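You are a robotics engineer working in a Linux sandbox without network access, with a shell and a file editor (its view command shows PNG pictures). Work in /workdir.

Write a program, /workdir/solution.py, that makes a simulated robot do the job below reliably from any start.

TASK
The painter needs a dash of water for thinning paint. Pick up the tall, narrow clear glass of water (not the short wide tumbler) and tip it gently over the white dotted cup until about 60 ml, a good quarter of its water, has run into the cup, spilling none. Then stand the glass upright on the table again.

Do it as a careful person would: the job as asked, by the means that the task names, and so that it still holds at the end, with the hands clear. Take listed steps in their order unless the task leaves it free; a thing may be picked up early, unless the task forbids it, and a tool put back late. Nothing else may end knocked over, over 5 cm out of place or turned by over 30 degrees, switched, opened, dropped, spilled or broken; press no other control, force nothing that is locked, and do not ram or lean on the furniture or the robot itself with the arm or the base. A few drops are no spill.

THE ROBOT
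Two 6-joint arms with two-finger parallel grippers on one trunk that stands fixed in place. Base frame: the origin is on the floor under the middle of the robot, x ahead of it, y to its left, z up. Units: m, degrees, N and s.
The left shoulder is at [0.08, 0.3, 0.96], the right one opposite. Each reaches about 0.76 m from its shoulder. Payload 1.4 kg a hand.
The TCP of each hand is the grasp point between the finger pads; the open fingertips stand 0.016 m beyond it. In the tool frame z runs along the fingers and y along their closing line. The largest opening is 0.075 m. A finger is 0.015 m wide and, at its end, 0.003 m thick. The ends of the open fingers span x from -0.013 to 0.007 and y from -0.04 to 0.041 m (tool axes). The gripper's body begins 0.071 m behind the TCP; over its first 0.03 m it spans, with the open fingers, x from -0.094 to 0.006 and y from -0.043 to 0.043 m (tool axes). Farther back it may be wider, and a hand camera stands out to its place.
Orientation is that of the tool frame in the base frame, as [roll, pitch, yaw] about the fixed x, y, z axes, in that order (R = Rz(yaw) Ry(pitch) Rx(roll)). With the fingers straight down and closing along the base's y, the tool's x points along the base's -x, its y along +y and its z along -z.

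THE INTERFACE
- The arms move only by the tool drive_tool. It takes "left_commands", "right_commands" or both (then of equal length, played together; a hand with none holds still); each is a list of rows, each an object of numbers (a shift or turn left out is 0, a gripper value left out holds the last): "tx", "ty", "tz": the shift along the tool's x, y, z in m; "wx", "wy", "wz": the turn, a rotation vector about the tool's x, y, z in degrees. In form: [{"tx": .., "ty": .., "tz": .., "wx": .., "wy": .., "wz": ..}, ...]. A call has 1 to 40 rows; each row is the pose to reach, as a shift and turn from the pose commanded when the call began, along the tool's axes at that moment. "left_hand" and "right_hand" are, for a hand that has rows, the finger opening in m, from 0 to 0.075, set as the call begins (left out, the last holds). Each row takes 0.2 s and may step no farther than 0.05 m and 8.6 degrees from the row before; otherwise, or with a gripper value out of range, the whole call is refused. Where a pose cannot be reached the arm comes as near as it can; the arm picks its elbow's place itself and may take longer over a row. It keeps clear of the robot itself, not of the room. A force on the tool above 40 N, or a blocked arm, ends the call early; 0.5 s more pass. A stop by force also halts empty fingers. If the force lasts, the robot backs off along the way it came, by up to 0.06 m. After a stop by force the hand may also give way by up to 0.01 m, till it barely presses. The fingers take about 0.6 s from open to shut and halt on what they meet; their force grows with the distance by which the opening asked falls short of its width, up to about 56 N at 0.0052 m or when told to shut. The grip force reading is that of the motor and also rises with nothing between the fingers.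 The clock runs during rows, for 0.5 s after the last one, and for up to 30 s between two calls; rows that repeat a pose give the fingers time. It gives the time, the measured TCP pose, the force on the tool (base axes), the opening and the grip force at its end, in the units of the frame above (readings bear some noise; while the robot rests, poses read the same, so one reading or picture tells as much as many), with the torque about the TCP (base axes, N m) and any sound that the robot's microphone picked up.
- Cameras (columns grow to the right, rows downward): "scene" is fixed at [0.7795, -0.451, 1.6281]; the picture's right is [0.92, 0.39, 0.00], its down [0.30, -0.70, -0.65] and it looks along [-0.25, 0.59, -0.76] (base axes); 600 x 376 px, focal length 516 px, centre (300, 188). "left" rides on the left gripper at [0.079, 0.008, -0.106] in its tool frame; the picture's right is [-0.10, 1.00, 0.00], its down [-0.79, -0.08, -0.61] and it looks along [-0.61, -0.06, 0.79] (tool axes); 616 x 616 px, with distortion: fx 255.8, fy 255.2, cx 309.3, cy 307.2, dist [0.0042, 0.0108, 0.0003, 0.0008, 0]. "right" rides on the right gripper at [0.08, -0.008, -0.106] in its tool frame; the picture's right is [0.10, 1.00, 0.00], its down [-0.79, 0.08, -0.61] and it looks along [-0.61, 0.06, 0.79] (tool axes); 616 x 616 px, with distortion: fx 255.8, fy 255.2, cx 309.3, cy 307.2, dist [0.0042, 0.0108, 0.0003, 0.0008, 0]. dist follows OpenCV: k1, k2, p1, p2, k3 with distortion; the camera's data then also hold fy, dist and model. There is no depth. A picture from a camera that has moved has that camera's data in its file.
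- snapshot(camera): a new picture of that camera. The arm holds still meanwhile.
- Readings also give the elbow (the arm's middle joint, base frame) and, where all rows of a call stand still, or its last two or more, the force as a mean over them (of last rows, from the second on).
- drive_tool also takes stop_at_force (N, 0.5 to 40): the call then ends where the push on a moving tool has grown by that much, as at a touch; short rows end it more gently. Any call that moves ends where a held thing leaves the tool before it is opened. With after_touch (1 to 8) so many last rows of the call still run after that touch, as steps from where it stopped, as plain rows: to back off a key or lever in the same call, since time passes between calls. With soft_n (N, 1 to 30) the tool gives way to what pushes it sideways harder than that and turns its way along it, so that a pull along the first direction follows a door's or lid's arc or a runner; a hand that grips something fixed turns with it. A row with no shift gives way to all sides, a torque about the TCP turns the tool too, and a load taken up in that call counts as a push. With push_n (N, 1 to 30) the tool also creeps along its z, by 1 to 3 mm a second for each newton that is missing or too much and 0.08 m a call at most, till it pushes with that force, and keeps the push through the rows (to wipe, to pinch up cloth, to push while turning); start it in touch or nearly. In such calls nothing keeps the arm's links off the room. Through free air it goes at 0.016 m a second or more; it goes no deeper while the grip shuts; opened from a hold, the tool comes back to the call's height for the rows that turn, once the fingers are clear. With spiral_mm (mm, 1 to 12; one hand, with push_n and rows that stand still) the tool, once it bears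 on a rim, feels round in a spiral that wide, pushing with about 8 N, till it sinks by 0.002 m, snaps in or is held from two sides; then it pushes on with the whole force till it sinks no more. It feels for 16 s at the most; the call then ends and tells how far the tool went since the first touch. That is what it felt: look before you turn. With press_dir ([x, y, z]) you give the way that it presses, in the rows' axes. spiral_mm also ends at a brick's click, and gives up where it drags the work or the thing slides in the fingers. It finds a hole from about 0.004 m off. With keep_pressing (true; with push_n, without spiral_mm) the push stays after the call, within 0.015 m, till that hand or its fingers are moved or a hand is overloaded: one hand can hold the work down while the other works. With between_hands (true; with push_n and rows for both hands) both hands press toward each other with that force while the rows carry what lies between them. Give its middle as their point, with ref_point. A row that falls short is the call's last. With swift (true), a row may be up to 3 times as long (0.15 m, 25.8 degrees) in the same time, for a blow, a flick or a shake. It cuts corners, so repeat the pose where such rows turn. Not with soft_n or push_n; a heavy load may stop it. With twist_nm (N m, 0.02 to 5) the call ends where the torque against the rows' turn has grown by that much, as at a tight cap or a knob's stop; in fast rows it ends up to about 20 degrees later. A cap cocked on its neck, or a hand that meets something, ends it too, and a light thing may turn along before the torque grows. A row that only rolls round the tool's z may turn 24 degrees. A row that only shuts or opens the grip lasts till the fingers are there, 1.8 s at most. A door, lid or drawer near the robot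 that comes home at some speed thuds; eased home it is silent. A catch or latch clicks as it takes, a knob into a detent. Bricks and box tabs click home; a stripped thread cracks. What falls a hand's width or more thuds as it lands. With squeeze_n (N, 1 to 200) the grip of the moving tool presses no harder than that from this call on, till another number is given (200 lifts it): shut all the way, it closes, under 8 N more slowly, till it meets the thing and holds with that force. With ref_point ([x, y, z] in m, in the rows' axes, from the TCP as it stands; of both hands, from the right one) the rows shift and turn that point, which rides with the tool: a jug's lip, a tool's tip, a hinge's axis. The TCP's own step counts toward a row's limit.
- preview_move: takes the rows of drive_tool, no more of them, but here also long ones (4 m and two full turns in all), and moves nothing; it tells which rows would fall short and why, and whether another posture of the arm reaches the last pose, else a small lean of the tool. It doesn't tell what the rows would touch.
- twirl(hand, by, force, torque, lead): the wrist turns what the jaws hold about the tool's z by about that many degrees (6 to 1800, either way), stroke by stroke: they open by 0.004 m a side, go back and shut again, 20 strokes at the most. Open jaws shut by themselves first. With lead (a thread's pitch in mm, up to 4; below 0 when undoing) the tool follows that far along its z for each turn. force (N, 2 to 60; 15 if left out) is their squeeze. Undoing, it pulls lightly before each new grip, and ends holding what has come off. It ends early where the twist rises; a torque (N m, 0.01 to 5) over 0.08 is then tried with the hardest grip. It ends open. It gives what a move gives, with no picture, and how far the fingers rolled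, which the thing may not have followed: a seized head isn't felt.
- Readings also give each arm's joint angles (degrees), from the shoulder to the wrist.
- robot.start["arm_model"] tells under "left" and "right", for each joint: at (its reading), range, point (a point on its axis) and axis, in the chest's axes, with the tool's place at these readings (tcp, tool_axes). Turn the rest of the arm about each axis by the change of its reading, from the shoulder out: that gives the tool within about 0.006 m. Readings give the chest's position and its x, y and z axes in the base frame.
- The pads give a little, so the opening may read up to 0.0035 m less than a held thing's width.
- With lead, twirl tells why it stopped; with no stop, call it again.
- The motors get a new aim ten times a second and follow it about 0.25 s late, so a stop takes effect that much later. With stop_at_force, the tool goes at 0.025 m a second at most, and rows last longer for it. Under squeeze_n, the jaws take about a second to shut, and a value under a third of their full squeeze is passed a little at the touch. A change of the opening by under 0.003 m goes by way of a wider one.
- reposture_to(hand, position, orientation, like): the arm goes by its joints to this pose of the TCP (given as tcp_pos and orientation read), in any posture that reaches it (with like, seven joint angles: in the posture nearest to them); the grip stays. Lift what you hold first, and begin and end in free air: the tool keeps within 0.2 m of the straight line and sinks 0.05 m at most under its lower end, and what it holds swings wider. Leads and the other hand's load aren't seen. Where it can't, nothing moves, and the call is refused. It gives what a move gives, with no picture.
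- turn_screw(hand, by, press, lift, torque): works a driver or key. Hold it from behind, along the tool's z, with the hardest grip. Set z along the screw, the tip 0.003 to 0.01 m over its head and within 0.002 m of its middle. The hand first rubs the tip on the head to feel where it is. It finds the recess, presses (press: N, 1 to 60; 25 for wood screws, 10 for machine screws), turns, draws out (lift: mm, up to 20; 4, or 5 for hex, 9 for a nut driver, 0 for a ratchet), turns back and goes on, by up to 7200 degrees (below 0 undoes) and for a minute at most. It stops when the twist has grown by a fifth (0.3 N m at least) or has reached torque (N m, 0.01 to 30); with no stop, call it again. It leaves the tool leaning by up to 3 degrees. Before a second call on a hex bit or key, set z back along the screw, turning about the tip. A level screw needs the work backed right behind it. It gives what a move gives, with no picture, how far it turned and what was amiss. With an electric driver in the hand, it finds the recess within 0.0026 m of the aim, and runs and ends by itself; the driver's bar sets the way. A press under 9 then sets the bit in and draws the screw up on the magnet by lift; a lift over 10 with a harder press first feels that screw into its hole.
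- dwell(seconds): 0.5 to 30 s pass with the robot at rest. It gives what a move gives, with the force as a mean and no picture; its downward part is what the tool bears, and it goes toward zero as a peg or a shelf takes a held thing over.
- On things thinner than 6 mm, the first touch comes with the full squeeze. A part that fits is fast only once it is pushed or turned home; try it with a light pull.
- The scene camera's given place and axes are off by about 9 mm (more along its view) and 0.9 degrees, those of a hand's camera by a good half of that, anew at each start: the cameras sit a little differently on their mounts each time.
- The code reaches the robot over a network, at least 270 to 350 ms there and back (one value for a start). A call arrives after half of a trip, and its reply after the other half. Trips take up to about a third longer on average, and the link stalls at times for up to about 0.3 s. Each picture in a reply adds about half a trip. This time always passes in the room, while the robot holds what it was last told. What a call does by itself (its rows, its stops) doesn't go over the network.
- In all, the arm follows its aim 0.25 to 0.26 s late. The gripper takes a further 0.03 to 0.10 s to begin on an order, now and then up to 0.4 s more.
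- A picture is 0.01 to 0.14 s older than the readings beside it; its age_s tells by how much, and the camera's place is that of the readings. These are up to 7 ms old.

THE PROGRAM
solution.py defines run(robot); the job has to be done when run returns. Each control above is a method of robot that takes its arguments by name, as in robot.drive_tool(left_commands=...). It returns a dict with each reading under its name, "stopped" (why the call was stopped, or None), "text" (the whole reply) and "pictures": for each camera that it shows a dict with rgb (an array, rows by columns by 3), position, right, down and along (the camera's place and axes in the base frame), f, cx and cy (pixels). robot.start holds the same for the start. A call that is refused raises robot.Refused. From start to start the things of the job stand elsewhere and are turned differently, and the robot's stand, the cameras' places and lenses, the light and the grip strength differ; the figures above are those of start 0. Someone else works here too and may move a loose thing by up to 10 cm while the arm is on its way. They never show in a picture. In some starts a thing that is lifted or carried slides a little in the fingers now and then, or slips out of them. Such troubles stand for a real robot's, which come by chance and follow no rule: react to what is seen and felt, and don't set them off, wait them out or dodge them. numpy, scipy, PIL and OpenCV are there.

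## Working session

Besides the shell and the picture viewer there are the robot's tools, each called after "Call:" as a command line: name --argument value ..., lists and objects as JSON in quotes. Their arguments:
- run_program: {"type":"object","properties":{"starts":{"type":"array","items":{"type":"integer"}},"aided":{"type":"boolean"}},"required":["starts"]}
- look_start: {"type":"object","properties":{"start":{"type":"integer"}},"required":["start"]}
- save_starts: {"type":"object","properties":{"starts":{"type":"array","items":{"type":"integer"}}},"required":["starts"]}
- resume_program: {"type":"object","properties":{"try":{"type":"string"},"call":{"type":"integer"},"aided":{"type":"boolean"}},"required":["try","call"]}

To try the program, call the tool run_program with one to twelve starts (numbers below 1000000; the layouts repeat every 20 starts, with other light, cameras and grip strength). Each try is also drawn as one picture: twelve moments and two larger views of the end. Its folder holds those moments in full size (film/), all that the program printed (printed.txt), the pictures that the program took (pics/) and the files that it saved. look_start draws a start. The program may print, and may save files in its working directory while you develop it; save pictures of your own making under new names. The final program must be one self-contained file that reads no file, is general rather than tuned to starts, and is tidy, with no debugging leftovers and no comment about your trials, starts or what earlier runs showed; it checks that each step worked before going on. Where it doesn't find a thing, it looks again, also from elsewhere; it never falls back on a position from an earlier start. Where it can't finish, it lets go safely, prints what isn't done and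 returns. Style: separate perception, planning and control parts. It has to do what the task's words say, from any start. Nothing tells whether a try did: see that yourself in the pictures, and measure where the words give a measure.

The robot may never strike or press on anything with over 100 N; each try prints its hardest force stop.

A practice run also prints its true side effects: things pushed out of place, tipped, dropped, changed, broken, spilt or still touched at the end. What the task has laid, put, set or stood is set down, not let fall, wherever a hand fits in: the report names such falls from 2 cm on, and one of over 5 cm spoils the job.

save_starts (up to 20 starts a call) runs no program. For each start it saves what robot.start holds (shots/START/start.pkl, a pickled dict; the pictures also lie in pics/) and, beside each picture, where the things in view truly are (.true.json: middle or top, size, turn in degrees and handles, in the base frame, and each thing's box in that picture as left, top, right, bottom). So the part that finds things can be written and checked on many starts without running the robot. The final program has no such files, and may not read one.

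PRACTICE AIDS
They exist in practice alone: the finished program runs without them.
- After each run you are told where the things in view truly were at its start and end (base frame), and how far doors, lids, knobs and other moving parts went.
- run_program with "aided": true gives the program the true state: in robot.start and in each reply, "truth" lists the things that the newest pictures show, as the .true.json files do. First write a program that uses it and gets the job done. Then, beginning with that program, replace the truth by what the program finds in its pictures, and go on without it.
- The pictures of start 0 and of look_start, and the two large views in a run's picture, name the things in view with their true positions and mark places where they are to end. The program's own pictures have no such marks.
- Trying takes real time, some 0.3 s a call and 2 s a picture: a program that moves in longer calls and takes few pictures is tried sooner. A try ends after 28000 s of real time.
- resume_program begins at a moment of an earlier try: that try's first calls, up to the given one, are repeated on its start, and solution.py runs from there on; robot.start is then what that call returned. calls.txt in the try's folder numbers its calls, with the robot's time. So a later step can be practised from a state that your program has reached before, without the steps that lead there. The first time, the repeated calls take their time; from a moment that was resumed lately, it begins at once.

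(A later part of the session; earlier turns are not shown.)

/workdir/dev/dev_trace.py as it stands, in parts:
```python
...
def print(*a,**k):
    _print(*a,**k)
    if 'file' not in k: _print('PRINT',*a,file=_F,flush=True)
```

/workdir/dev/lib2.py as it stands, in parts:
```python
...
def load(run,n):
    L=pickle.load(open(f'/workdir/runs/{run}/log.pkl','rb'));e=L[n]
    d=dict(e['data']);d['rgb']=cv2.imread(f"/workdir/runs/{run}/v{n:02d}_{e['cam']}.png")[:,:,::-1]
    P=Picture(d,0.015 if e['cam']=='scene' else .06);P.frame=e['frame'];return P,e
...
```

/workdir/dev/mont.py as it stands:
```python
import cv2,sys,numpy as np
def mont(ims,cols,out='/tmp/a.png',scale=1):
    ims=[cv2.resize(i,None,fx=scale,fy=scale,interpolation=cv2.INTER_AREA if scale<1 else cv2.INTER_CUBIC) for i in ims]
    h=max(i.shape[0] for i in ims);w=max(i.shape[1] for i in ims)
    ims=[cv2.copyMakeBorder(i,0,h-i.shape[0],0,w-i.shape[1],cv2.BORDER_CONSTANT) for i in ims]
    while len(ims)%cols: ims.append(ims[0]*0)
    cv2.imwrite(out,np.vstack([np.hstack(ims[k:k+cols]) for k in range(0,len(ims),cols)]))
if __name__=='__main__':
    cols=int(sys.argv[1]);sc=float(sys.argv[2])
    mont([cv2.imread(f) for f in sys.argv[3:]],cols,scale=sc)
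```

```bash
cd /workdir; cat runs/015_start51/trace.txt | cut -c1-220
```

```text
survey
  pic 0 scene  tall 534,-72,835 0 dott 557,76,798 0
    find_glass 0.53 533,-65,760
    find_cup 0.63 553,72,760 h47
approach
    plan_job 0.63 right h0.082 yaw 46 cost 2.9
  move 16 t 10.9 W 0.0 gap 4 err 0,-1,-4 dq -2,5,3,-3,-1,0 w 0.0749   
  pic 1 scene  tall 534,-72,835 0 dott 557,76,798 0
    find_glass 0.53 533,-65,760
    find_cup 0.62 553,72,760 h47
  pic 2 right off 0,0,0,0,0,0 tall 534,-72,835 0 dott 557,76,798 0
    mount_error 0.82 -2,-5,-2
    fit_glass 0.48 s0.50 d -3,-6,8 lean [-1.8  4.9] tilt 5.2 foot 543,-74,769
  move 7 t 21.7 W 0.0 gap 5 err 1,1,1 dq 3,-2,-2,2,4,-1 w 0.0749   
  pic 3 right off 0,1,2,25,-11,30 tall 534,-72,835 0 dott 557,76,798 0
    fit_glass 0.48 s0.48 d 4,-1,-2 lean [0.5 0.5] tilt 0.7 foot 523,-66,754
  move 5 t 26.5 W 0.0 gap 4 err 0,-1,0 dq -2,1,1,-1,-2,1 w 0.0749   
  pic 4 right off 0,1,2,19,-5,39 tall 534,-72,835 0 dott 557,76,798 0
    fit_glass 0.51 s0.51 d 0,0,1 lean [0.4 0.2] tilt 0.5 foot 527,-67,758
  move 5 t 31.3 W 0.0 gap 5 err -1,0,0 dq 2,-3,0,6,4,0 w 0.0749   
  pic 5 right off 0,1,1,17,-2,43 tall 534,-72,835 0 dott 557,76,798 0
    fit_glass 0.53 s0.53 d 1,0,1 lean [ 0.6 -0.1] tilt 0.6 foot 528,-67,760
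pick_up
  pic 6 right off 0,1,1,15,-8,41 tall 534,-72,835 0 dott 557,76,798 0
    fit_glass 0.54 s0.54 d 0,0,1 lean [-0.6 -0.2] tilt 0.6 foot 527,-66,762
    water_level 0.48 96.4
  move 9 t 41.9 W 5.0 gap 43 err -1,0,-2 dq 0,2,0,1,-1,-2 w 0.0605   
  pic 7 right off 0,1,1,15,-8,41 tall 532,-72,861 1 dott 557,76,798 0
    fit_glass 0.53 s0.53 d 0,0,1 lean [-0.9  0.1] tilt 0.8 foot 527,-66,789
    water_level 0.45 95.3
take_aim
  pic 8 scene  tall 532,-72,860 1 dott 557,76,798 0
    find_cup 0.62 553,72,760 h47
carry_to
  move 7 t 51.3 W 5.0 gap 46 err -1,-1,0 dq 0,-2,4,-2,2,0 w 0.0605   
  pic 9 right off 0,1,1,15,-8,41 tall 545,-72,862 1 dott 557,76,798 0
    fit_glass 0.56 s0.56 d 1,0,0 lean [-0.1  0. ] tilt 0.1 foot 539,-66,790
    water_level 0.49 96.6
  pic 10 scene  tall 545,-72,861 1 dott 557,76,798 0
    find_cup 0.55 553,71,760 h48
tilt_to 35.0
  move 12 t 60.1 W 5.0 gap 34 err 1,1,2 dq 0,-1,-2,1,-1,3 w 0.0605  TILT want 35.0 est 34.5 true 35 
  pic 11 right off 0,1,1,15,-8,41 tall 548,-63,879 35 dott 557,76,798 0
    fit_glass 0.53 s0.53 d 1,0,0 lean [0.3 0. ] tilt 34.7 foot 539,-98,822
    fit_cup 0.68 d 2,0,0
tilt_to 52.0
  move 6 t 66.5 W 5.0 gap 29 err -1,0,2 dq 0,-3,1,2,-2,-2 w 0.0605  TILT want 52.0 est 52.1 true 52 
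  pic 12 right off 0,1,1,15,-8,41 tall 550,-43,887 52 dott 557,76,798 0
    fit_glass 0.47 s0.48 d 5,2,-2 lean [-1.7 -0.5] tilt 50.9 foot 546,-93,839
    fit_cup 0.49 d -1,0,-1
tip
POUR 87 -65 0.056 q [41, 41, 87, 3, 127, -29]
  move 27 t 77.3 W 4.4 gap 29 err 2,0,-3 dq -1,6,-1,-5,-1,1 w 0.0605  TILT want 52.0 est 41.1 true 43 
tilt_to 0.0
  move 14 t 81.5 W 4.4 gap 36 err 1,2,4 dq 0,-2,-2,-2,-3,0 w 0.0605   
  pic 13 right off 0,1,1,15,-8,41 tall 544,-72,867 2 dott 557,76,798 0
    fit_glass 0.53 s0.55 d -5,-2,3 lean [1.5 0.5] tilt 0.9 foot 538,-68,795
    water_level 0.45 69.8
put_down
lower
tilt_to 0.0
carry_to
  move 7 t 86.9 W 4.4 gap 36 err -1,-1,-2 dq -1,0,2,1,-2,-1 w 0.0605   
  pic 14 right off 0,1,1,15,-8,41 tall 530,-72,861 1 dott 557,76,798 0
    fit_glass 0.53 s0.53 d -1,0,0 lean [-0.4 -0.1] tilt 0.3 foot 524,-68,789
    water_level 0.57 68.8
  move 12 t 92.8 W 0.0 gap 9 err 2,0,3 dq 1,-1,0,-6,6,0 w 0.0605   
  pic 15 right off 0,1,1,15,-8,41 tall 535,-72,835 1 dott 557,76,798 0
    fit_glass 0.55 s0.55 d 0,0,0 lean [-0.2 -0.1] tilt 0.9 foot 529,-66,762
    water_level 0.43 68.5
let_go
  move 9 t 99.9 W 0.0 gap 4 err 0,-1,1 dq -3,-1,2,-5,-6,1 w 0.0745   
  pic 16 right off 0,1,1,15,-8,41 tall 535,-73,835 0 dott 557,76,798 0
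    fit_glass 0.47 s0.47 d -2,-2,-1 lean [0.1 0.2] tilt 0.2 foot 529,-69,760
back_away
  move 6 t 104.2 W 0.0 gap 5 err -1,-2,1 dq 0,-4,-3,11,4,-2 w 0.0745   
PRINT About 76 ml have left the glass.
```

```bash
cd /workdir; cat dev/p1a_pic.py dev/p1b_see.py
```

```text
# ---------------------------------------------------------------- perception

def camera_frame(data):
    return pose(nearest_rotation(np.array([data["right"], data["down"], data["along"]]).T),
                data["position"])


class Picture:
    """A camera picture that projects points and tells how well curves lie on its edges."""

    BINS = 16
    ANY, STEP = range(2)

    def __init__(self, data, doubt=0.015):
        self.doubt = doubt  # by how much (radians) the camera may be turned from its given axes
        self.frame = camera_frame(data)
        self.focal = np.array([data["f"], data.get("fy", data["f"])])
        self.centre = np.array([data["cx"], data["cy"]])
        self.dist = np.array(data.get("dist", np.zeros(5)))
        self.grey = np.asarray(data["rgb"], np.float32).mean(2)
        self.edges = self._edge_maps()

    def _edge_maps(self):
        """For each direction: any edge and a step to lighter, each in -1 to 1."""
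        y, x = np.mgrid[-6:7, -6:7].astype(np.float32)
        steps, lines = [], []
        for angle in np.arange(self.BINS) * np.pi / self.BINS:
            across = x * np.cos(angle) + y * np.sin(angle)
            along = y * np.cos(angle) - x * np.sin(angle)
            bell = np.exp(-across ** 2 / 2.4 - along ** 2 / 10)
            odd, even = across * bell, (1 - across ** 2 / 1.2) * bell
            even -= bell * even.sum() / bell.sum()
            steps.append(cv2.filter2D(self.grey, -1, odd / np.abs(odd).sum()))
            lines.append(cv2.filter2D(self.grey, -1, even / np.abs(even).sum()))
        steps, lines = np.float32(steps), np.float32(lines)
        size = np.hypot(steps, lines)
        strongest = size.max(0)
        scale = cv2.dilate(strongest, np.ones((5, 5))) + 2 * np.median(strongest) + 0.2
        return np.float32([size - np.roll(size, self.BINS // 2, 0), steps]) / np.float32(scale)

    @property
    def position(self):
        return self.frame[:3, 3]

    def project(self, points):
        seen = (points - self.position) @ self.frame[:3, :3]
        flat = seen[..., :2] / np.maximum(seen[..., 2:], 1e-3)
        if self.dist.any():
            k1, k2, p1, p2, k3 = self.dist
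            x, y = flat[..., 0], flat[..., 1]
            r = np.minimum(x * x + y * y, 9)
            flat = flat * (1 + r * (k1 + r * (k2 + r * k3)))[..., None] + np.stack(
                [2 * p1 * x * y + p2 * (r + 2 * x * x), 2 * p2 * x * y + p1 * (r + 2 * y * y)], -1)
        return flat * self.focal + self.centre

    def along(self, curves, kind=ANY):
        """Mean edge strength along curves (..., points, 3); what is out of view counts as 0.

        A STEP counts positive where the picture is lighter on the right of the way.
        """
        pixels = self.project(curves)
        way = np.diff(pixels, axis=-2)
        normal = np.rint(np.arctan2(way[..., 0], -way[..., 1]) * self.BINS / np.pi).astype(int)
        x, y = np.moveaxis(pixels[..., :-1, :] + way / 2, -1, 0)
        rows, columns = self.grey.shape
        inside = (x >= 0) & (x <= columns - 1) & (y >= 0) & (y <= rows - 1)
        values = cv2.remap(self.edges[kind].reshape(-1, columns), np.float32(np.where(inside, x, -9)),
                           np.float32(np.where(inside, y, 0) + normal % self.BINS * rows),
                           cv2.INTER_LINEAR)
        if kind == self.STEP:
            values = values * (1 - 2 * (normal // self.BINS % 2))
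        return values.mean(-1)


def climb(score, guess, spread, rounds=12, count=300):
    """Maximise score(stack of vectors) near a guess by sampling ever closer round the best."""
    random = np.random.default_rng(0)
    best, shape = np.array(guess, float), np.diag(np.array(spread, float) ** 2)
    for _ in range(rounds):
        tries = np.vstack([best, random.multivariate_normal(best, shape, count, method="eigh")])
        values = score(tries)
        elite = tries[np.argsort(-values)[:count // 15]]
        away = elite - elite[0]
        best, shape = elite[0], 0.25 * shape + 0.5 * away.T @ away / len(away)
    return best, values.max()


def search(score, tries, spread, keep=8):
    """The best of the climbs from the most promising tries."""
    values = np.concatenate([score(part) for part in np.array_split(tries, len(tries) // 2000 + 1)])
    results = []
    for _ in range(keep):
        first = tries[np.argmax(values)]
        results.append(climb(score, first, spread))
        values[np.all(np.abs(tries - first) <= spread, axis=1)] = -np.inf
    return max(results, key=lambda result: result[1])


def scatter(spread, count=16000):
    """Random vectors round zero, the narrow ones more often."""
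    random = np.random.default_rng(0)
    return random.normal(size=(count, len(spread))) * spread * random.uniform(0.3, 1.2, (count, 1))


class Body:
    """Placements of a round thing. Angles (radians) run clockwise from the side facing the eye."""

    def __init__(self, feet, axes, eye):
        self.feet, self.axes = feet, unit(np.broadcast_to(axes, feet.shape))
        self.eye_height = ((eye - feet) * self.axes).sum(1, keepdims=True)
        out = eye - feet - self.axes * self.eye_height
        self.eye_range = np.linalg.norm(out, axis=1, keepdims=True)
        self.front = out / self.eye_range
        self.left = np.cross(self.front, self.axes)

    def points(self, radius, height, angle):
        radius, height, angle = (np.atleast_2d(v)[..., None] for v in (radius, height, angle))
        out = np.cos(angle) * self.front[:, None] + np.sin(angle) * self.left[:, None]
        return self.feet[:, None] + height * self.axes[:, None] + radius * out

    def grazing(self, radius, slope=0.0, height=0.0):
        """Angle at which the line of sight grazes a wall of this radius and slope at this height."""
        reach = radius + slope * (self.eye_height - height)
        return np.arccos(np.clip(reach / self.eye_range, -1, 1))

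    def front_arc(self, radius, height):
        return self.points(radius, height, self.grazing(radius) * np.linspace(-0.85, 0.85, 21))


FULL_TURN = np.linspace(-np.pi, np.pi, 41)


def glass_sides(body):
    heights = np.linspace(0.004, GLASS_HEIGHT - 0.004, 33)
    angle = body.grazing(GLASS_FOOT_RADIUS, (GLASS_RIM_RADIUS - GLASS_FOOT_RADIUS) / GLASS_HEIGHT)
    return (body.points(glass_radius(heights), heights, angle),
            body.points(glass_radius(heights), heights, -angle)[:, ::-1])


def glass_rim(body):
    return body.points(GLASS_RIM_RADIUS - GLASS_WALL / 2, GLASS_HEIGHT - 0.0005, FULL_TURN)


def glass_from_above(picture, body, level):
    """How well placements of the filled glass match a picture taken from well above it."""
    sides = sum(picture.along(side) + picture.along(side, Picture.STEP) for side in glass_sides(body))
    surface = body.points(inner_radius(level), level, np.linspace(2.0, 2 * np.pi - 2.0, 15))
    return (sides / 2 + 2 * picture.along(glass_rim(body)) + picture.along(surface, Picture.STEP)
            + picture.along(body.front_arc(inner_radius(GLASS_BASE), GLASS_BASE), Picture.STEP)) / 6


def glass_from_near(picture, body, level):
    """How well placements of the glass match a picture from the hand (level None: not known)."""
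    foot = body.front_arc(GLASS_FOOT_RADIUS, 0.0004)
    bottom = body.front_arc(inner_radius(GLASS_BASE), GLASS_BASE)
    total = (sum(picture.along(side) for side in glass_sides(body))
             + 1.2 * picture.along(glass_rim(body))
             + 0.5 * (picture.along(foot) + picture.along(foot, Picture.STEP))
             + 0.3 * (picture.along(bottom) + picture.along(bottom, Picture.STEP))
             - 0.5 * picture.along(body.front_arc(GLASS_FOOT_RADIUS, -0.007)))
    if level is None:
        return total / 4.8
    return (total + 0.6 * picture.along(body.front_arc(inner_radius(level), level))) / 5.4


def cup_match(picture, body, handles=None):
    """How well placements of the cup, with these bearings of its handle, match a picture.

    The cup is light with a dark rim; it is a rounded square with the handle on a corner.
    """
    corner = 0.0 if handles is None else np.radians(bearing(body.front) - handles)[:, None]
    bulge = 0.0 if handles is None else 0.033

    def wall(radius, height, angle):
        return body.points(radius * (1 + bulge * np.cos(4 * (angle - corner))), height, angle)

    heights = np.linspace(0.010, 0.068, 13)
    radii = np.polyval(CUP_PROFILE, heights)
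    grazing = body.grazing(radii, np.polyval(np.polyder(CUP_PROFILE), heights), heights)
    curves = [(2.0, wall(0.0452, 0.0739, FULL_TURN)),
              (1.0, wall(0.0487, 0.0722, body.grazing(0.0487) * np.linspace(0.9, -0.9, 21))),
              (0.5, wall(radii, heights, grazing)), (0.5, wall(radii, heights, -grazing)[:, ::-1])]
    if handles is not None:
        bend = np.linspace(-1.7, 1.7, 15)
        loop = body.points(0.0584 + 0.02 * np.cos(bend), 0.046 + 0.02 * np.sin(bend), corner)
        aside = 0.0058 * unit(np.cross(np.gradient(loop, axis=1), loop - picture.position))
        curves += [(0.3, loop + aside), (0.3, (loop - aside)[:, ::-1])]
    return sum(weight * picture.along(curve, Picture.STEP) for weight, curve in curves) / 4.3


def table_places():
    """A fine grid on the part of the table that the arms can reach (x, y, z and no lean)."""
    x, y = np.mgrid[0.36:0.90:0.003, -0.45:0.45:0.003]
    return np.column_stack([x.ravel(), y.ravel(), np.tile((TABLE_Z, 0.0, 0.0), (x.size, 1))])


def standing(picture, tries):
    """Bodies for rows of x, y, z and two leans, with what each costs for being unlikely."""
    axes = np.column_stack([tries[:, 3:5], np.ones(len(tries))])
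    oddness = np.column_stack([(tries[:, 2] - TABLE_Z) / 0.35, tries[:, 3:5]]) / picture.doubt
    feet = tries[:, :3] + GLASS_HEIGHT / 2 * (Z_AXIS - unit(axes))
    return Body(feet, axes, picture.position), 0.01 * (oddness ** 2).sum(1)


def find_glass(picture, level):
    """The foot of the tall glass anywhere on the table, or None."""
    def score(tries):
        body, cost = standing(picture, tries)
        return glass_from_above(picture, body, level) - cost

    spread = np.r_[0.004, 0.004, np.array([0.15, 0.5, 0.5]) * picture.doubt]
    best, value = search(score, table_places(), spread)
    return np.r_[best[:2], TABLE_Z] if value > 0.33 else None


def find_cup(picture):
    """The cup anywhere on the table, or None."""
    def score(tries):
        body, cost = standing(picture, tries)
        return cup_match(picture, body, tries[:, 5] if tries.shape[1] > 5 else None) - cost

    spread = np.r_[0.004, 0.004, np.array([0.15, 0.5, 0.5]) * picture.doubt]
    place, _ = search(score, table_places(), spread)
    tries = np.array([(*place, handle) for handle in np.arange(0.0, 360, 5)])
    best, value = search(score, tries, np.r_[spread / 2, 12.0])
    return Cup(np.r_[best[:2], TABLE_Z], best[5]) if value > 0.31 else None


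def refit(score, expected, pivot, spread):
    """The pose near an expected one that scores best, and its score.

    It shifts along and turns about the expected pose's axes, at the pivot, by about the spread.
    """
    hinge = pose(expected[:3, :3], pivot)
    spread = np.array(spread, float)

    def placed(tries):
        moves = pose(Rotation.from_rotvec(tries[:, 3:], degrees=True).as_matrix(), tries[:, :3])
        return hinge @ moves @ np.linalg.inv(hinge) @ expected

    def likely(tries):
        return score(placed(tries)) - 0.004 * ((tries / np.maximum(spread, 1e-9)) ** 2).sum(1)

    best, _ = search(likely, scatter(spread), np.minimum(spread / 2, (0.003,) * 3 + (0.8,) * 3))
    found = placed(best[None])
    return found[0], score(found)[0]


def fit_glass(picture, expected, pivot, spread, level=None):
    """The glass's pose near an expected one, and the score of the match."""
    def score(poses):
        return glass_from_near(picture, Body(poses[:, :3, 3], poses[:, :3, 2], picture.position), level)

    found, value = refit(score, expected, pivot, spread)
    side = unit(np.cross(found[:3, 2], expected[:3, 0]))
    return pose(np.column_stack([np.cross(side, found[:3, 2]), side, found[:3, 2]]), found[:3, 3]), value


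def fit_cup(picture, cup):
    """The cup near where it is expected, seen from the hand, or None."""
    def score(poses):
        body = Body(poses[:, :3, 3], poses[:, :3, 2], picture.position)
        return cup_match(picture, body, bearing(poses[:, :3, 0]))

    found, value = refit(score, upright(cup.foot, cup.handle), cup.foot + CUP_HEIGHT * Z_AXIS,
                         (0.011, 0.011, 0.005, 0.7, 0.7, 4.0))
    rim = carry(found, CUP_HEIGHT * Z_AXIS[None])[0]
    return Cup(rim - CUP_HEIGHT * Z_AXIS, bearing(found[:3, 0])) if value > 0.33 else None


def surface_edges(body, levels, slopes):
    """The near edge of the water's surface, and its far edge as it appears through the water."""
    radius = inner_radius(levels)
    angle = body.grazing(GLASS_FOOT_RADIUS) * np.linspace(-0.85, 0.85, 41)

    def surface(at):
        return levels + radius * (slopes[:, :1] * np.cos(at) + slopes[:, 1:] * np.sin(at))

    way = np.hypot(body.eye_range - radius * np.cos(angle), radius * np.sin(angle))
    bent = np.arcsin(body.eye_range * np.sin(angle) / way / WATER_INDEX)
    far = seen = surface(angle + np.pi - 2 * bent)
    for _ in range(3):
        rising = np.arcsin(np.sin(np.arctan2(seen - body.eye_height, way)) / WATER_INDEX)
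        seen = far - 2 * radius * np.cos(bent) * np.tan(rising)
    return body.points(radius, surface(angle), angle), body.points(radius, seen + 0.0006, angle)


def water_level(picture, glass, expected):
    """Height of the water in a glass that is about upright and seen from below that height, or None."""
    body = Body(glass[None, :3, 3], glass[:3, 2], picture.position)
    slope = -np.array([body.front[0, 2], body.left[0, 2]]) / glass[2, 2]
    margin = 0.0035 * glass[:3, 2]

    def score(tries):
        near, far = surface_edges(body, tries[:, :1], slope + tries[:, 1:])
        apart = np.linalg.norm(picture.project(near) - picture.project(far), axis=2).max(1)
        distinct = np.clip(apart / 4 - 0.3, 0, 1)  # seen edge-on, the two are one edge
        edges = picture.along(near) + distinct * (picture.along(far) - 0.4 * picture.along(far, Picture.STEP))
        clutter = picture.along(near + margin) + picture.along(far - margin)
        return ((edges - 0.7 * clutter) / 2.4 - 0.01 * ((tries[:, 1:] / 0.012) ** 2).sum(1)
                - 0.1 * np.minimum(((tries[:, 0] - expected) / 0.01) ** 2, 1))

    levels = np.arange(expected - 0.012, FULL_LEVEL + 0.009, 0.0003)
    best, value = search(score, np.outer(levels, X_AXIS), (0.001, 0.01, 0.01), keep=5)
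    return best[0] if value > 0.28 else None


# Outline of the open finger on the +y side, in the tool frame.
FINGER = np.array([(0.0035, 0.0583, -0.0405), (0.0035, 0.0452, -0.0081), (0.0035, 0.0404, 0.0187),
                   (0.0004, 0.0375, 0.0177), (-0.0158, 0.0375, 0.0067), (-0.0403, 0.0375, -0.031)])


def mount_error(picture, tool):
    """How far the hand's camera sits from its given place (tool frame), told by the open fingers."""
    outline = np.vstack([np.linspace(a, b, 12, endpoint=False) for a, b in zip(FINGER, FINGER[1:])])

    def score(errors):
        return sum(picture.along(carry(tool, finger - errors[:, None]), Picture.STEP)
                   for finger in (outline, outline[::-1] * (1, -1, 1))) / 2

    error, value = search(score, scatter((0.005,) * 3, 6000), (0.0015,) * 3, keep=4)
    return error if value > 0.4 else None
```

```bash
cd /workdir; cat dev/p2_plan.py
```

```text
# ------------------------------------------------------------------ planning

class Chain:
    """Kinematics of one arm, on stacks of joint vectors."""

    STIFFNESS = np.array([80.0, 80.0, 80.0, 10.0, 10.0, 10.0])  # N m / rad
    SIDE_POSTURE = np.array([0.0, 50.0, 90.0, -30.0, 90.0, 0.0])

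    def __init__(self, start, hand):
        model = start["arm_model"][hand]
        chest = pose(np.array(start["chest axes"]).T, start["chest position"])
        self.joints = [i for i, axis in enumerate(model["axis"]) if any(axis)]
        self.home = np.array(model["at"])[self.joints]
        self.limits = np.array(model["range"])[self.joints]
        self.axes = unit(np.array(model["axis"])[self.joints] @ chest[:3, :3].T)
        self.points = carry(chest, np.array(model["point"])[self.joints])
        self.tool = chest @ pose(nearest_rotation(np.array(model["tool_axes"]).T), model["tcp"])

    def forward(self, q):
        """Tool poses, with each joint's axis and a point on it."""
        frame, axes, points = pose(position=np.zeros((len(q), 3))), [], []
        for axis, point, angle in zip(self.axes, self.points, (q - self.home).T):
            axes.append(frame[:, :3, :3] @ axis)
            points.append(carry(frame, point[None])[:, 0])
            spin = turn(axis, angle)
            frame = frame @ pose(spin, point - spin @ point)
        return frame @ self.tool, np.stack(axes, 1), np.stack(points, 1)

    def inverse(self, tools, seed=None):
        """Joint vectors for tool poses, and whether each pose is reached."""
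        q = np.tile(self.SIDE_POSTURE if seed is None else seed, (len(tools), 1))
        if seed is None:
            q[:, 0] = bearing(tools[:, :3, 3] - self.points[0]) * self.axes[0, 2]
        for _ in range(30):
            now, axes, points = self.forward(q)
            spin = np.radians(rotvec(tools[:, :3, :3] @ np.swapaxes(now[:, :3, :3], 1, 2)))
            error = np.hstack([tools[:, :3, 3] - now[:, :3, 3], 0.2 * spin])
            miss = np.linalg.norm(error, axis=1)
            if miss.max() < 1e-4:
                break
            jac = np.concatenate([np.cross(axes, now[:, None, :3, 3] - points), 0.2 * axes], 2)
            step = np.linalg.solve(jac @ np.swapaxes(jac, 1, 2) + 3e-5 * np.eye(6),
                                   jac @ error[..., None])[..., 0]
            step = np.degrees(step)
            step *= 15 / np.maximum(np.abs(step).max(1, keepdims=True), 15)
            q = np.clip(q + step, *self.limits.T)
        return q, miss < 1e-3

    def sag(self, q, weight, centre):
        """How far the joints give way under a weight (N) at a point of the tool frame."""
        tools, axes, points = self.forward(q)
        lever = np.cross(axes, carry(tools, centre[None]) - points)[..., 2]
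        return np.degrees(-lever * np.reshape(weight, (-1, 1)) / self.STIFFNESS)

    def droop(self, q, weight):
        """How far the tool sinks under a weight (N)."""
        sunk = self.forward(q + self.sag(q, weight, np.zeros(3)))[0]
        return np.linalg.norm((sunk - self.forward(q)[0])[:, :3, 3], axis=1)

    def freedom(self, q):
        """Degrees left to the nearest joint limit or to the stretched elbow."""
        _, _, points = self.forward(q)
        upper, fore = unit(points[:, 2] - points[:, 1]), unit(points[:, 3] - points[:, 2])
        bend = np.degrees(np.arccos(np.clip((upper * fore).sum(1), -1, 1)))
        margin = np.minimum(q - self.limits[:, 0], self.limits[:, 1] - q).min(1)
        return np.minimum(margin, bend - 5)


# Balls (x, y, z, radius) that cover the hand, in the tool frame.
HAND_BALLS = np.array(
    [(x, side * y, z, r) for side in (-1, 1) for x, y, z, r in (
        (-0.003, 0.038, 0.008, 0.008), (-0.005, 0.040, -0.012, 0.010),
        (-0.006, 0.043, -0.034, 0.012), (-0.003, 0.052, -0.058, 0.011),
        (-0.028, 0.042, -0.058, 0.013), (-0.012, 0.026, -0.087, 0.020),
        (-0.044, 0.026, -0.087, 0.020), (-0.076, 0.026, -0.087, 0.020))]
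    + [(-0.044, 0.0, -0.125, 0.040), (0.015, 0.0, -0.120, 0.012),
       (0.045, 0.0, -0.115, 0.012), (0.082, 0.0, -0.112, 0.021)])
GLASS_BALLS = np.array([(0.0, 0.0, z, glass_radius(z)) for z in np.linspace(0.03, 0.12, 7)]
                       + [(*(glass_radius(z) - 0.006) * heading(a)[:2], z, 0.006)
                          for z in (0.005, 0.132, 0.145) for a in np.arange(0.0, 360, 30)])


def arm_balls(chain, q):
    """Centres and radii of balls that cover the hand, the wrist and the forearm."""
    tools, _, points = chain.forward(q)
    links = np.stack([points[:, 4], points[:, 3], 0.7 * points[:, 3] + 0.3 * points[:, 2]], 1)
    return (np.concatenate([carry(tools, HAND_BALLS[:, :3]), links], 1),
            np.r_[HAND_BALLS[:, 3], 0.05, 0.045, 0.04])


def gap_to_column(centres, radii, foot, radius, height):
    """Least gap between balls and an upright cylinder."""
    out = np.linalg.norm(centres[..., :2] - foot[:2], axis=-1) - radius
    over = centres[..., 2] - foot[2] - height
    gap = np.hypot(np.maximum(out, 0), np.maximum(over, 0)) + np.minimum(np.maximum(out, over), 0)
    return (gap - radii).min(-1)


def gap_to_cup(cup, centres, radii):
    handle = cup.foot + 0.064 * heading(cup.handle)
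    return np.minimum(gap_to_column(centres, radii, cup.foot, CUP_RADIUS + 0.002, CUP_HEIGHT),
                      gap_to_column(centres, radii, handle, 0.02, 0.072))


def side_grip(pitch, height):
    """Pose of the tool in the glass's frame: fingers level across it, camera underneath."""
    return pose(turn(Y_AXIS, 90.0 + pitch), (0.003, 0.0, height))


GRIPS = [side_grip(*grip) for grip in ((20, 0.082), (15, 0.089), (10, 0.096), (5, 0.103))]
FIRST_LOOK = pose(turn(Y_AXIS, 122.0), (-0.145, 0.0, 0.160))  # in the glass's frame
STAND_OFFS = (0.10, 0.055, 0.0)
CARRY_HEIGHT = 0.03


def backed_off(grip, distance):
    return pose(position=(-distance, 0.0, distance / 20)) @ grip


def raised(frame, height):
    return pose(position=height * Z_AXIS) @ frame


@dataclass
class Pour:
    direction: float  # bearing in which the glass tips
    spin: float       # turn of the glass's frame about its own axis, from that bearing
    rise: float       # height of the lip over the cup's rim

    def poses(self, cup, tilts):
        """Poses of the glass that bring its lip over the cup as it tips."""
        tilts = np.asarray(tilts, float)
        back = np.interp(tilts, (0, 30, 45, 56, 62), (0.105, 0.068, 0.042, 0.022, 0.013))
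        low = CUP_HEIGHT + self.rise
        height = np.interp(tilts, (0, 45, 56, 62, 70),
                           (GLASS_HEIGHT + CARRY_HEIGHT, low + 0.028, low + 0.014, low + 0.007, low))
        lip = cup.foot - np.outer(back, heading(self.direction)) + np.outer(height, Z_AXIS)
        lean = turn(Z_AXIS, self.direction) @ turn(Y_AXIS, tilts)
        return pose(lean @ turn(Z_AXIS, self.spin),
                    lip - lean @ (GLASS_RIM_RADIUS, 0.0, GLASS_HEIGHT))


@dataclass
class Plan:
    hand: str
    grip: np.ndarray
    yaw: float
    cost: float


def shortfall(value, wanted):
    return np.maximum(1 - value / wanted, 0)


def room(chain, grip, glasses, cup):
    """For poses of the held glass: the arm's joints, its freedom and the gaps to cup and table."""
    q, reached = chain.inverse(glasses @ grip)
    centres, radii = arm_balls(chain, q)
    cup_gap = np.minimum(gap_to_cup(cup, centres, radii),
                         gap_to_cup(cup, carry(glasses, GLASS_BALLS[:, :3]), GLASS_BALLS[:, 3]))
    table_gap = (centres[..., 2] - radii).min(1) - cup.foot[2]
    return q, np.where(reached, chain.freedom(q), -1.0), cup_gap, table_gap


def plan_pour(chain, grip, cup, glass_foot):
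    """The best way to tip the glass over the cup with this grip, and its cost."""
    tilts = (0, 20, 40, 56, 62, 68, 76)
    outward = bearing(cup.foot - chain.points[0])
    pours = [Pour(outward + side * (spin + swing), -side * spin, rise)
             for side in (-1, 1) for swing in range(-45, 46, 15) for spin in (65, 75, 90)
             for rise in (0.035, 0.045, 0.056)]
    glasses = np.concatenate([pour.poses(cup, tilts) for pour in pours])
    q, freedom, cup_gap, table_gap = room(chain, grip, glasses, cup)
    risk = (6 * shortfall(cup_gap, 0.02) + 4 * shortfall(table_gap, 0.02)
            + 3 * shortfall(freedom, 35.0) + np.abs(q[:, 4] - 90) / 100
            + 120 * np.maximum(chain.droop(q, 5.0) - 0.06, 0))
    risk[(freedom < 6) | (cup_gap < 0.006) | (table_gap < 0.008)] = np.inf
    way = np.linalg.norm(glasses[::len(tilts), :2, 3] - glass_foot[:2], axis=1)
    cost = risk.reshape(len(pours), -1).max(1) + 5 * way + [
        30 * pour.rise + abs(abs(pour.spin) - 70) / 40 for pour in pours]
    best = int(np.argmin(cost))
    return pours[best], cost[best]


def approach_risk(chain, grip, places, cup):
    """The risk of coming at (or leaving) the glass in each of these poses; infinite if it can't be done."""
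    ways = np.array([FIRST_LOOK, raised(grip, CARRY_HEIGHT)]
                    + [backed_off(grip, distance) for distance in STAND_OFFS])
    q, reached = chain.inverse((places[:, None] @ ways).reshape(-1, 4, 4))
    cup_gap, freedom = gap_to_cup(cup, *arm_balls(chain, q)), chain.freedom(q)
    risk = 5 * shortfall(cup_gap, 0.04) + 3 * shortfall(freedom, 35.0)
    risk[~reached | (freedom < 4) | (cup_gap < 0.008)] = np.inf
    return risk.reshape(len(places), -1).max(1)


def plan_approach(chain, grip, glass_foot, cup):
    """The best bearing on which to come at the glass with this grip, and its cost."""
    swings = np.arange(-50.0, 51, 10)
    yaws = bearing(glass_foot - chain.points[0]) + swings
    cost = approach_risk(chain, grip, upright(glass_foot, yaws), cup) + np.abs(swings) / 50
    best = int(np.argmin(cost))
    return yaws[best], cost[best]


def plan_return(chain, grip, place, under_hand, cup):
    """Where to stand the glass: as it stood or, if the cup is in the way now, otherwise near by."""
    places = [place] + [upright(foot, plan_approach(chain, grip, foot, cup)[0])
                        for foot in (place[:3, 3], under_hand[:3, 3])]
    risks = approach_risk(chain, grip, np.array(places), cup)
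    return next((place for place, risk in zip(places, risks) if np.isfinite(risk)
                 and gap_to_cup(cup, carry(place, GLASS_BALLS[:, :3]), GLASS_BALLS[:, 3]) > 0.015), under_hand)


def plan_carry(chain, grip, start, end, cup):
    """Poses of the upright glass from start to end: straight, or over the cup if that is in the way."""
    straight = between(start, end, 0.015, 4.0)
    gaps = room(chain, grip, straight, cup)[2]
    if gaps.min() >= min(0.015, gaps[0], gaps[-1]) - 0.002:
        return straight
    corners = [start, raised(start, CUP_HEIGHT), raised(end, CUP_HEIGHT), end]
    return np.concatenate([between(a, b, 0.02, 5.0) for a, b in zip(corners, corners[1:])])


def plan_job(chains, glass_foot, cup):
    """The arm, grip and approach that leave the most room for the whole job, or None."""
    plans = []
    for hand, chain in chains.items():
        for rank, grip in enumerate(GRIPS):
            yaw, cost = plan_approach(chain, grip, glass_foot, cup)
            if np.isfinite(cost):
                cost += plan_pour(chain, grip, cup, glass_foot)[1] + 0.4 * rank
                plans.append(Plan(hand, grip, yaw, cost))
    return min((p for p in plans if np.isfinite(p.cost)), key=lambda p: p.cost, default=None)
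```

```bash
cd /workdir; python dev/mont.py 3 0.7 runs/015_start47/v06_left.png runs/015_start47/v07_left.png runs/015_start47/v09_left.png runs/015_start47/v13_left.png runs/015_start47/v23_left.png runs/015_start47/v27_left.png; cat runs/015_start47/printed.txt; ls runs/015_start47/pics | head -5
```

```text
Trouble: the glass is not in the hand.
Trouble: the left arm was stopped: stopped in row 14 (left hand): the arm was blocked; the commanded pose is now the measured one.
Trouble: the left arm was stopped: stopped in row 9 (left hand): the held thing left the tool; the commanded pose is now the measured one.
About 59 ml have left the glass.
000_left.json
000_left.png
000_right.json
000_right.png
000_scene.json
```

View /tmp/a.png

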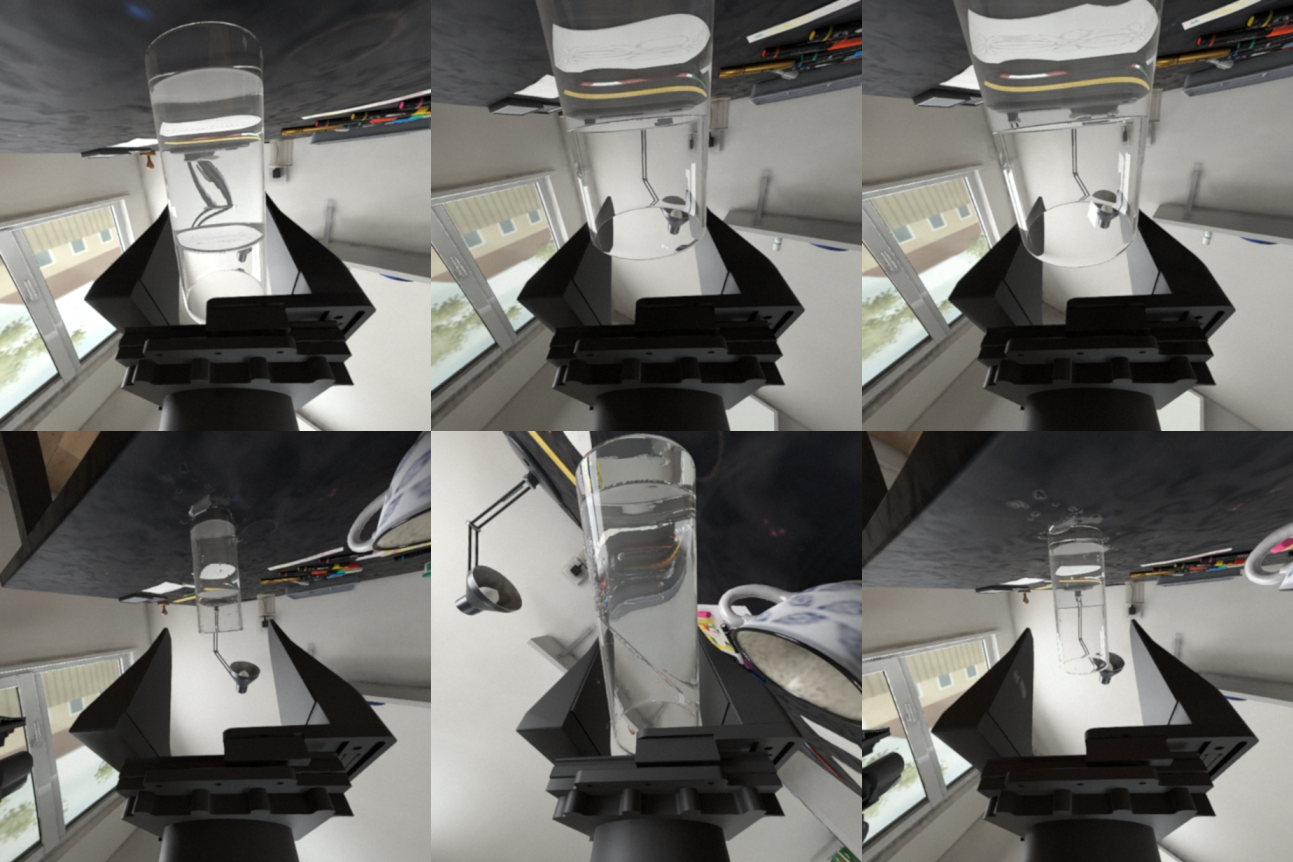

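View /workdir/runs/015_start47/film.png

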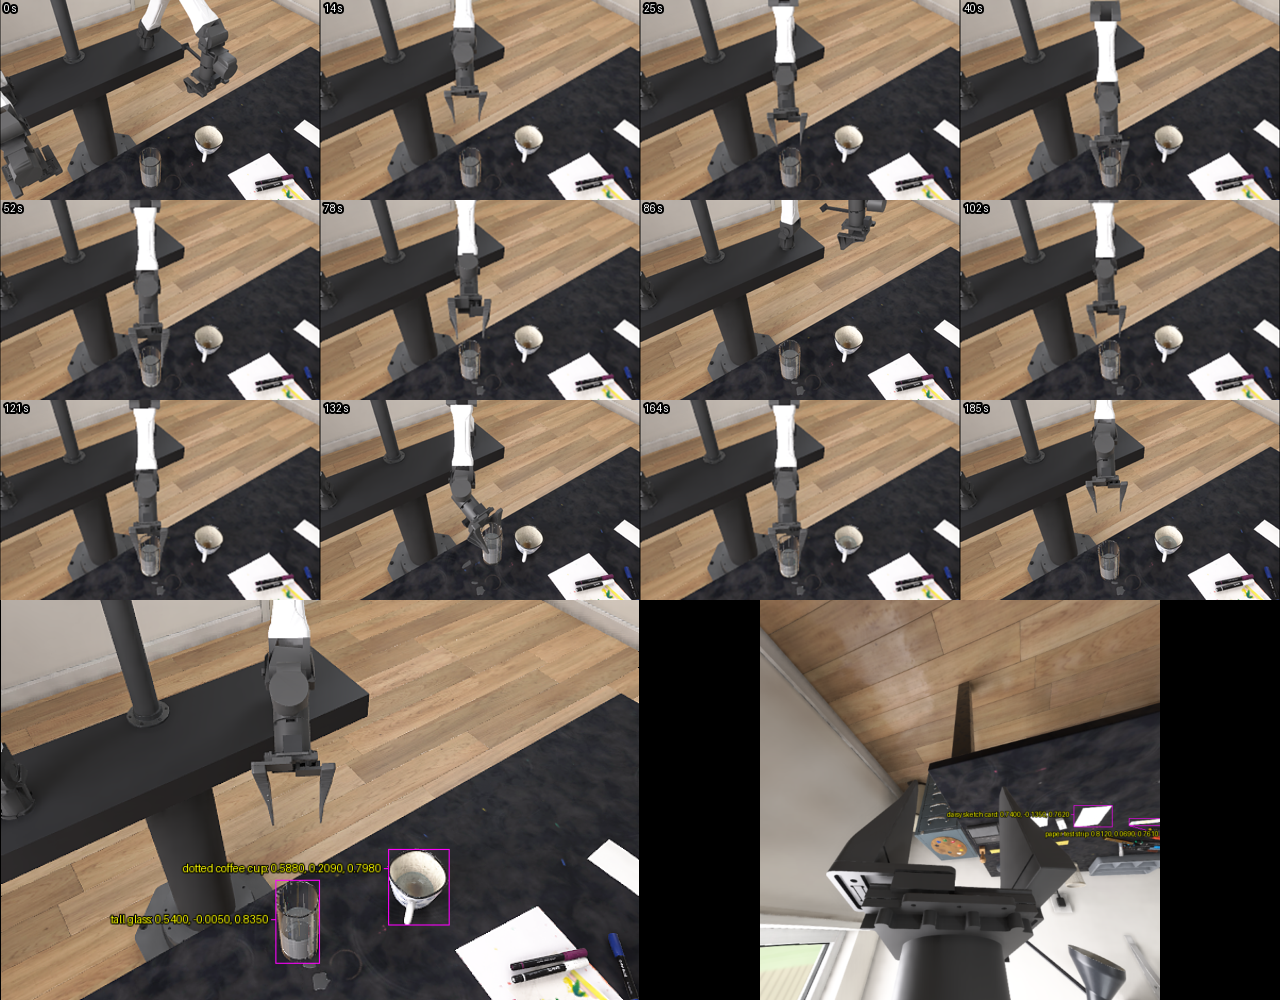

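```bash
cd /workdir; for r in 015_start49 015_start53 014_start30 014_start42; do echo == $r; sed -n '/^pick_up/,$p' runs/$r/trace.txt | awk '/^survey/{exit} {print}' | grep -v -E "water_level|find_cup|scene" | cut -c1-150 | head -32; done
```

```text
== 015_start49
pick_up
  pic 6 left off 0,-1,-2,-29,-1,3 tall 556,-84,835 0 dott 542,162,798 0
    fit_glass 0.56 s0.56 d -1,0,0 lean [ 0.2 -0.1] tilt 0.2 foot 574,-83,762
  move 10 t 42.7 W 5.0 gap 8 err 12,-9,36 dq 0,-10,-10,-50,-1,1 w 0.0611   
  pic 7 left off 0,-1,-2,-29,-1,3 tall 543,-71,836 2 dott 542,162,798 0
    fit_glass 0.15 s0.17 d -3,-1,10 lean [-0.7 -0.5] tilt 7.6 foot 576,-83,839
    fit_glass 0.24 s0.29 d -21,1,-38 lean [ 4.7 -0.8] tilt 2.4 foot 564,-70,763
PRINT Trouble: the glass has slid in the fingers.
put_down
  pic 8 left off 0,-1,-2,-29,-1,3 tall 543,-71,836 2 dott 542,162,798 0
    fit_glass 0.29 s0.29 d 0,0,0 lean [ 0. -0.] tilt 2.4 foot 564,-70,763
    fit_glass 0.29 s0.29 d 0,0,25 lean [ 0. -0.] tilt 2.4 foot 564,-70,763
  move 2 t 54.1 W 0.0 gap 23 err 0,1,1 dq 0,-3,0,5,1,1 w 0.0611   
  pic 9 left off 0,-1,-2,-29,-1,3 tall 546,-71,835 1 dott 542,162,798 0
    fit_glass 0.30 s0.30 d 0,0,0 lean [ 0.5 -0.1] tilt 0.7 foot 564,-69,762
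    fit_glass 0.30 s0.30 d 0,0,25 lean [ 0.5 -0.1] tilt 0.7 foot 564,-69,762
let_go
  move 10 t 63.0 W 0.0 gap 6 err -1,0,1 dq 0,-2,3,-2,-1,-1 w 0.075   
  pic 10 left off 0,-1,-2,-29,-1,3 tall 545,-71,835 0 dott 542,162,798 0
    fit_glass 0.53 s0.53 d -1,-6,-1 lean [ 0.4 -0.1] tilt 0.4 foot 560,-73,761
back_away
  move 4 t 67.5 W 0.0 gap 6 err -1,2,1 dq -2,-4,-2,9,-3,-2 w 0.075   
== 015_start53
pick_up
  pic 8 left off 0,1,2,31,-2,11 tall 585,-101,835 0 dott 608,68,798 0
    fit_glass 0.55 s0.55 d -1,0,1 lean [ 0.3 -0.1] tilt 0.3 foot 574,-101,761
  move 11 t 51.4 W 5.0 gap 0 err 23,-17,54 dq 0,0,-48,-47,3,1 w 0.0 stopped in row 12 (left hand): the held thing left the tool; the commanded pose is
PRINT Trouble: the left arm was stopped: stopped in row 12 (left hand): the held thing left the tool; the commanded pose is now the measured one.
put_down
let_go
  move 9 t 57.4 W 0.0 gap 6 err 0,0,1 dq 0,-1,-1,0,1,0 w 0.0745   
back_away
  move 6 t 59.5 W 0.0 gap 11 err -1,0,-3 dq -1,3,0,4,-5,-2 w 0.0745   
    find_glass 0.56 561,-95,760
== 014_start30
pick_up
  pic 6 left off 0,0,0,-4,2,-8 tall 684,-52,835 0 dott 656,160,798 0
    fit_glass 0.43 s0.43 d -1,1,0 lean [-0.2 -0.3] tilt 0.3 foot 688,-48,769
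    fit_glass 0.42 s0.43 d -1,1,25 lean [-0.2 -0.3] tilt 0.3 foot 688,-48,769
  move 15 t 40.0 W 5.0 gap 54 err 0,0,-8 dq -1,8,-2,0,-2,1 w 0.0611   
  pic 7 left off 0,0,0,-4,2,-8 tall 598,-2,850 0 dott 656,160,798 0
    fit_glass 0.40 s0.41 d 0,0,-5 lean [-1.6 -0.1] tilt 0.9 foot 602,-1,785
    fit_glass 0.41 s0.41 d 0,0,20 lean [-1.6 -0.1] tilt 1.0 foot 602,-2,785
take_aim
carry_to
  move 8 t 48.6 W 5.0 gap 45 err -1,-1,3 dq 1,-4,2,-1,1,0 w 0.0611   
  pic 9 left off 0,0,0,-4,2,-8 tall 607,20,865 2 dott 656,160,798 0
    fit_glass 0.40 s0.40 d 0,0,-3 lean [-1.2 -0.1] tilt 1.5 foot 612,20,798
    fit_glass 0.40 s0.40 d 0,0,22 lean [-1.2 -0.1] tilt 1.5 foot 612,20,798
tilt_to 35.0
  move 12 t 58.0 W 5.0 gap 56 err 0,0,-6 dq 0,8,-5,5,2,1 w 0.0611  TILT want 35.0 est 34.9 true 34 
  pic 11 left off 0,0,0,-4,2,-8 tall 609,23,873 34 dott 656,160,798 0
    fit_glass 0.40 s0.40 d 0,0,-3 lean [-1.2 -0. ] tilt 34.7 foot 603,-15,819
    fit_glass 0.39 s0.40 d 0,0,22 lean [-1.2 -0. ] tilt 34.7 foot 603,-15,819
    fit_cup 0.49 d 11,3,-4
tilt_to 52.0
  move 6 t 64.6 W 5.0 gap 50 err 1,1,4 dq -2,-3,-3,4,-3,-1 w 0.0611  TILT want 52.0 est 52.0 true 51 
  pic 12 left off 0,0,0,-4,2,-8 tall 628,44,888 51 dott 656,160,798 0
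    fit_glass 0.38 s0.38 d 0,0,-2 lean [-1.1  0. ] tilt 51.8 foot 617,-8,850
    fit_glass 0.38 s0.38 d 0,0,22 lean [-1.2  0. ] tilt 51.8 foot 617,-8,850
    fit_cup 0.49 d -2,1,1
tip
POUR 76 -75 0.056 q [19, 42, 95, -26, 91, 56]
  move 27 t 75.5 W 4.4 gap 49 err 0,1,-1 dq 0,0,0,1,4,-1 w 0.0611  TILT want 52.0 est 40.5 true 40 
tilt_to 0.0
  move 14 t 79.8 W 4.4 gap 40 err 1,-2,3 dq 1,-1,-2,-2,0,2 w 0.0611   
  pic 13 left off 0,0,0,-4,2,-8 tall 618,21,863 2 dott 656,160,798 0
== 014_start42
pick_up
  pic 6 left off 0,-1,-2,-25,9,-40 tall 518,-53,835 0 dott 543,248,798 0
    fit_glass 0.51 s0.51 d -1,0,0 lean [-0.2 -0. ] tilt 0.2 foot 535,-50,764
  move 9 t 37.9 W 5.0 gap 46 err 0,0,-1 dq 1,1,-1,-1,4,2 w 0.0609   
  pic 7 left off 0,-1,-2,-25,9,-40 tall 517,-55,863 0 dott 543,248,798 0
    fit_glass 0.56 s0.56 d 0,0,0 lean [-0.4  0. ] tilt 0.5 foot 536,-52,793
take_aim
carry_to
  move 13 t 46.2 W 5.0 gap 43 err -1,2,-4 dq -2,2,4,1,-2,0 w 0.0609   
  pic 9 left off 0,-1,-2,-25,9,-40 tall 546,109,863 0 dott 543,248,798 0
    fit_glass 0.54 s0.54 d 0,0,0 lean [-0.1  0.1] tilt 0.4 foot 562,116,790
tilt_to 35.0
  move 12 t 54.4 W 5.0 gap 46 err -1,-2,1 dq 2,-2,1,-2,-1,0 w 0.0605  TILT want 35.0 est 35.1 true 34 
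  pic 11 left off 0,-1,-2,-25,9,-40 tall 545,109,882 34 dott 543,248,798 0
    fit_glass 0.46 s0.47 d -1,0,-4 lean [-2.6 -0.2] tilt 34.3 foot 562,75,821
    fit_cup 0.42 d 5,13,-6
tilt_to 52.0
  move 7 t 60.1 W 5.0 gap 43 err 1,1,4 dq -2,-3,-1,-2,-3,-2 w 0.0605  TILT want 52.0 est 52.0 true 51 
  pic 12 left off 0,-1,-2,-25,9,-40 tall 555,144,889 51 dott 543,248,798 0
    fit_glass 0.45 s0.46 d -1,0,-4 lean [-2.5 -0.2] tilt 51.1 foot 570,94,842
    fit_cup 0.50 d -6,-5,1
tip
POUR 84 -75 0.056 q [10, 29, 120, -35, 87, 55]
  move 27 t 69.9 W 4.4 gap 39 err 1,1,0 dq 0,0,-3,4,3,-2 w 0.0605  TILT want 52.0 est 40.4 true 40 
tilt_to 0.0
  move 14 t 74.2 W 4.4 gap 33 err -1,-1,0 dq 1,0,1,-1,-1,0 w 0.0605   
  pic 13 left off 0,-1,-2,-25,9,-40 tall 546,116,857 3 dott 543,248,798 0
    fit_glass 0.46 s0.47 d -1,0,-4 lean [-2.5 -0.2] tilt 2.5 foot 565,121,784
put_down
lower
tilt_to 0.0
carry_to
```

```bash
cd /workdir; cat > dev/near.py <<'E'
import json,glob,numpy as np
for s in range(20):
    T={}
    for f in glob.glob(f'/workdir/shots/{s}/pics/*.true.json'):
        d=json.load(open(f));d=d['things'] if isinstance(d,dict) else d
        for t in d: T[t['name']]=t
    if s==0: print(T['tall glass'])
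    g=np.array(T['tall glass']['centre']);c=np.array(T['dotted coffee cup']['centre'])
    o=[]
    for n,t in T.items():
        if n in('tall glass','dotted coffee cup') or 'centre' not in t: continue
        p=np.array(t['centre']);u=np.clip((p-g)[:2]@(c-g)[:2]/((c-g)[:2]@(c-g)[:2]),0,1)
        o.append((np.linalg.norm((p-g-u*(c-g))[:2]),n,t['foot_top_z'][1]))
    o.sort();print(s,g[:2].round(2),c[:2].round(2),[(round(a,2),n[:12],round(z,3)) for a,n,z in o[:2]],[(round(a,2)) for a,n,z in o if 'tumbler' in n])
E
python dev/near.py
```

```text
{'name': 'tall glass', 'centre': [0.728, -0.018, 0.835], 'size': [0.064, 0.062, 0.15], 'yaw': -131.0, 'tilt': 0, 'foot_top_z': [0.76, 0.91], 'box': [115, 435, 184, 532]}Traceback (most recent call last):
  File "/workdir/dev/near.py", line 13, in <module>
    o.append((np.linalg.norm((p-g-u*(c-g))[:2]),n,t['foot_top_z'][1]))
                                                  ~^^^^^^^^^^^^^^
KeyError: 'foot_top_z'
```

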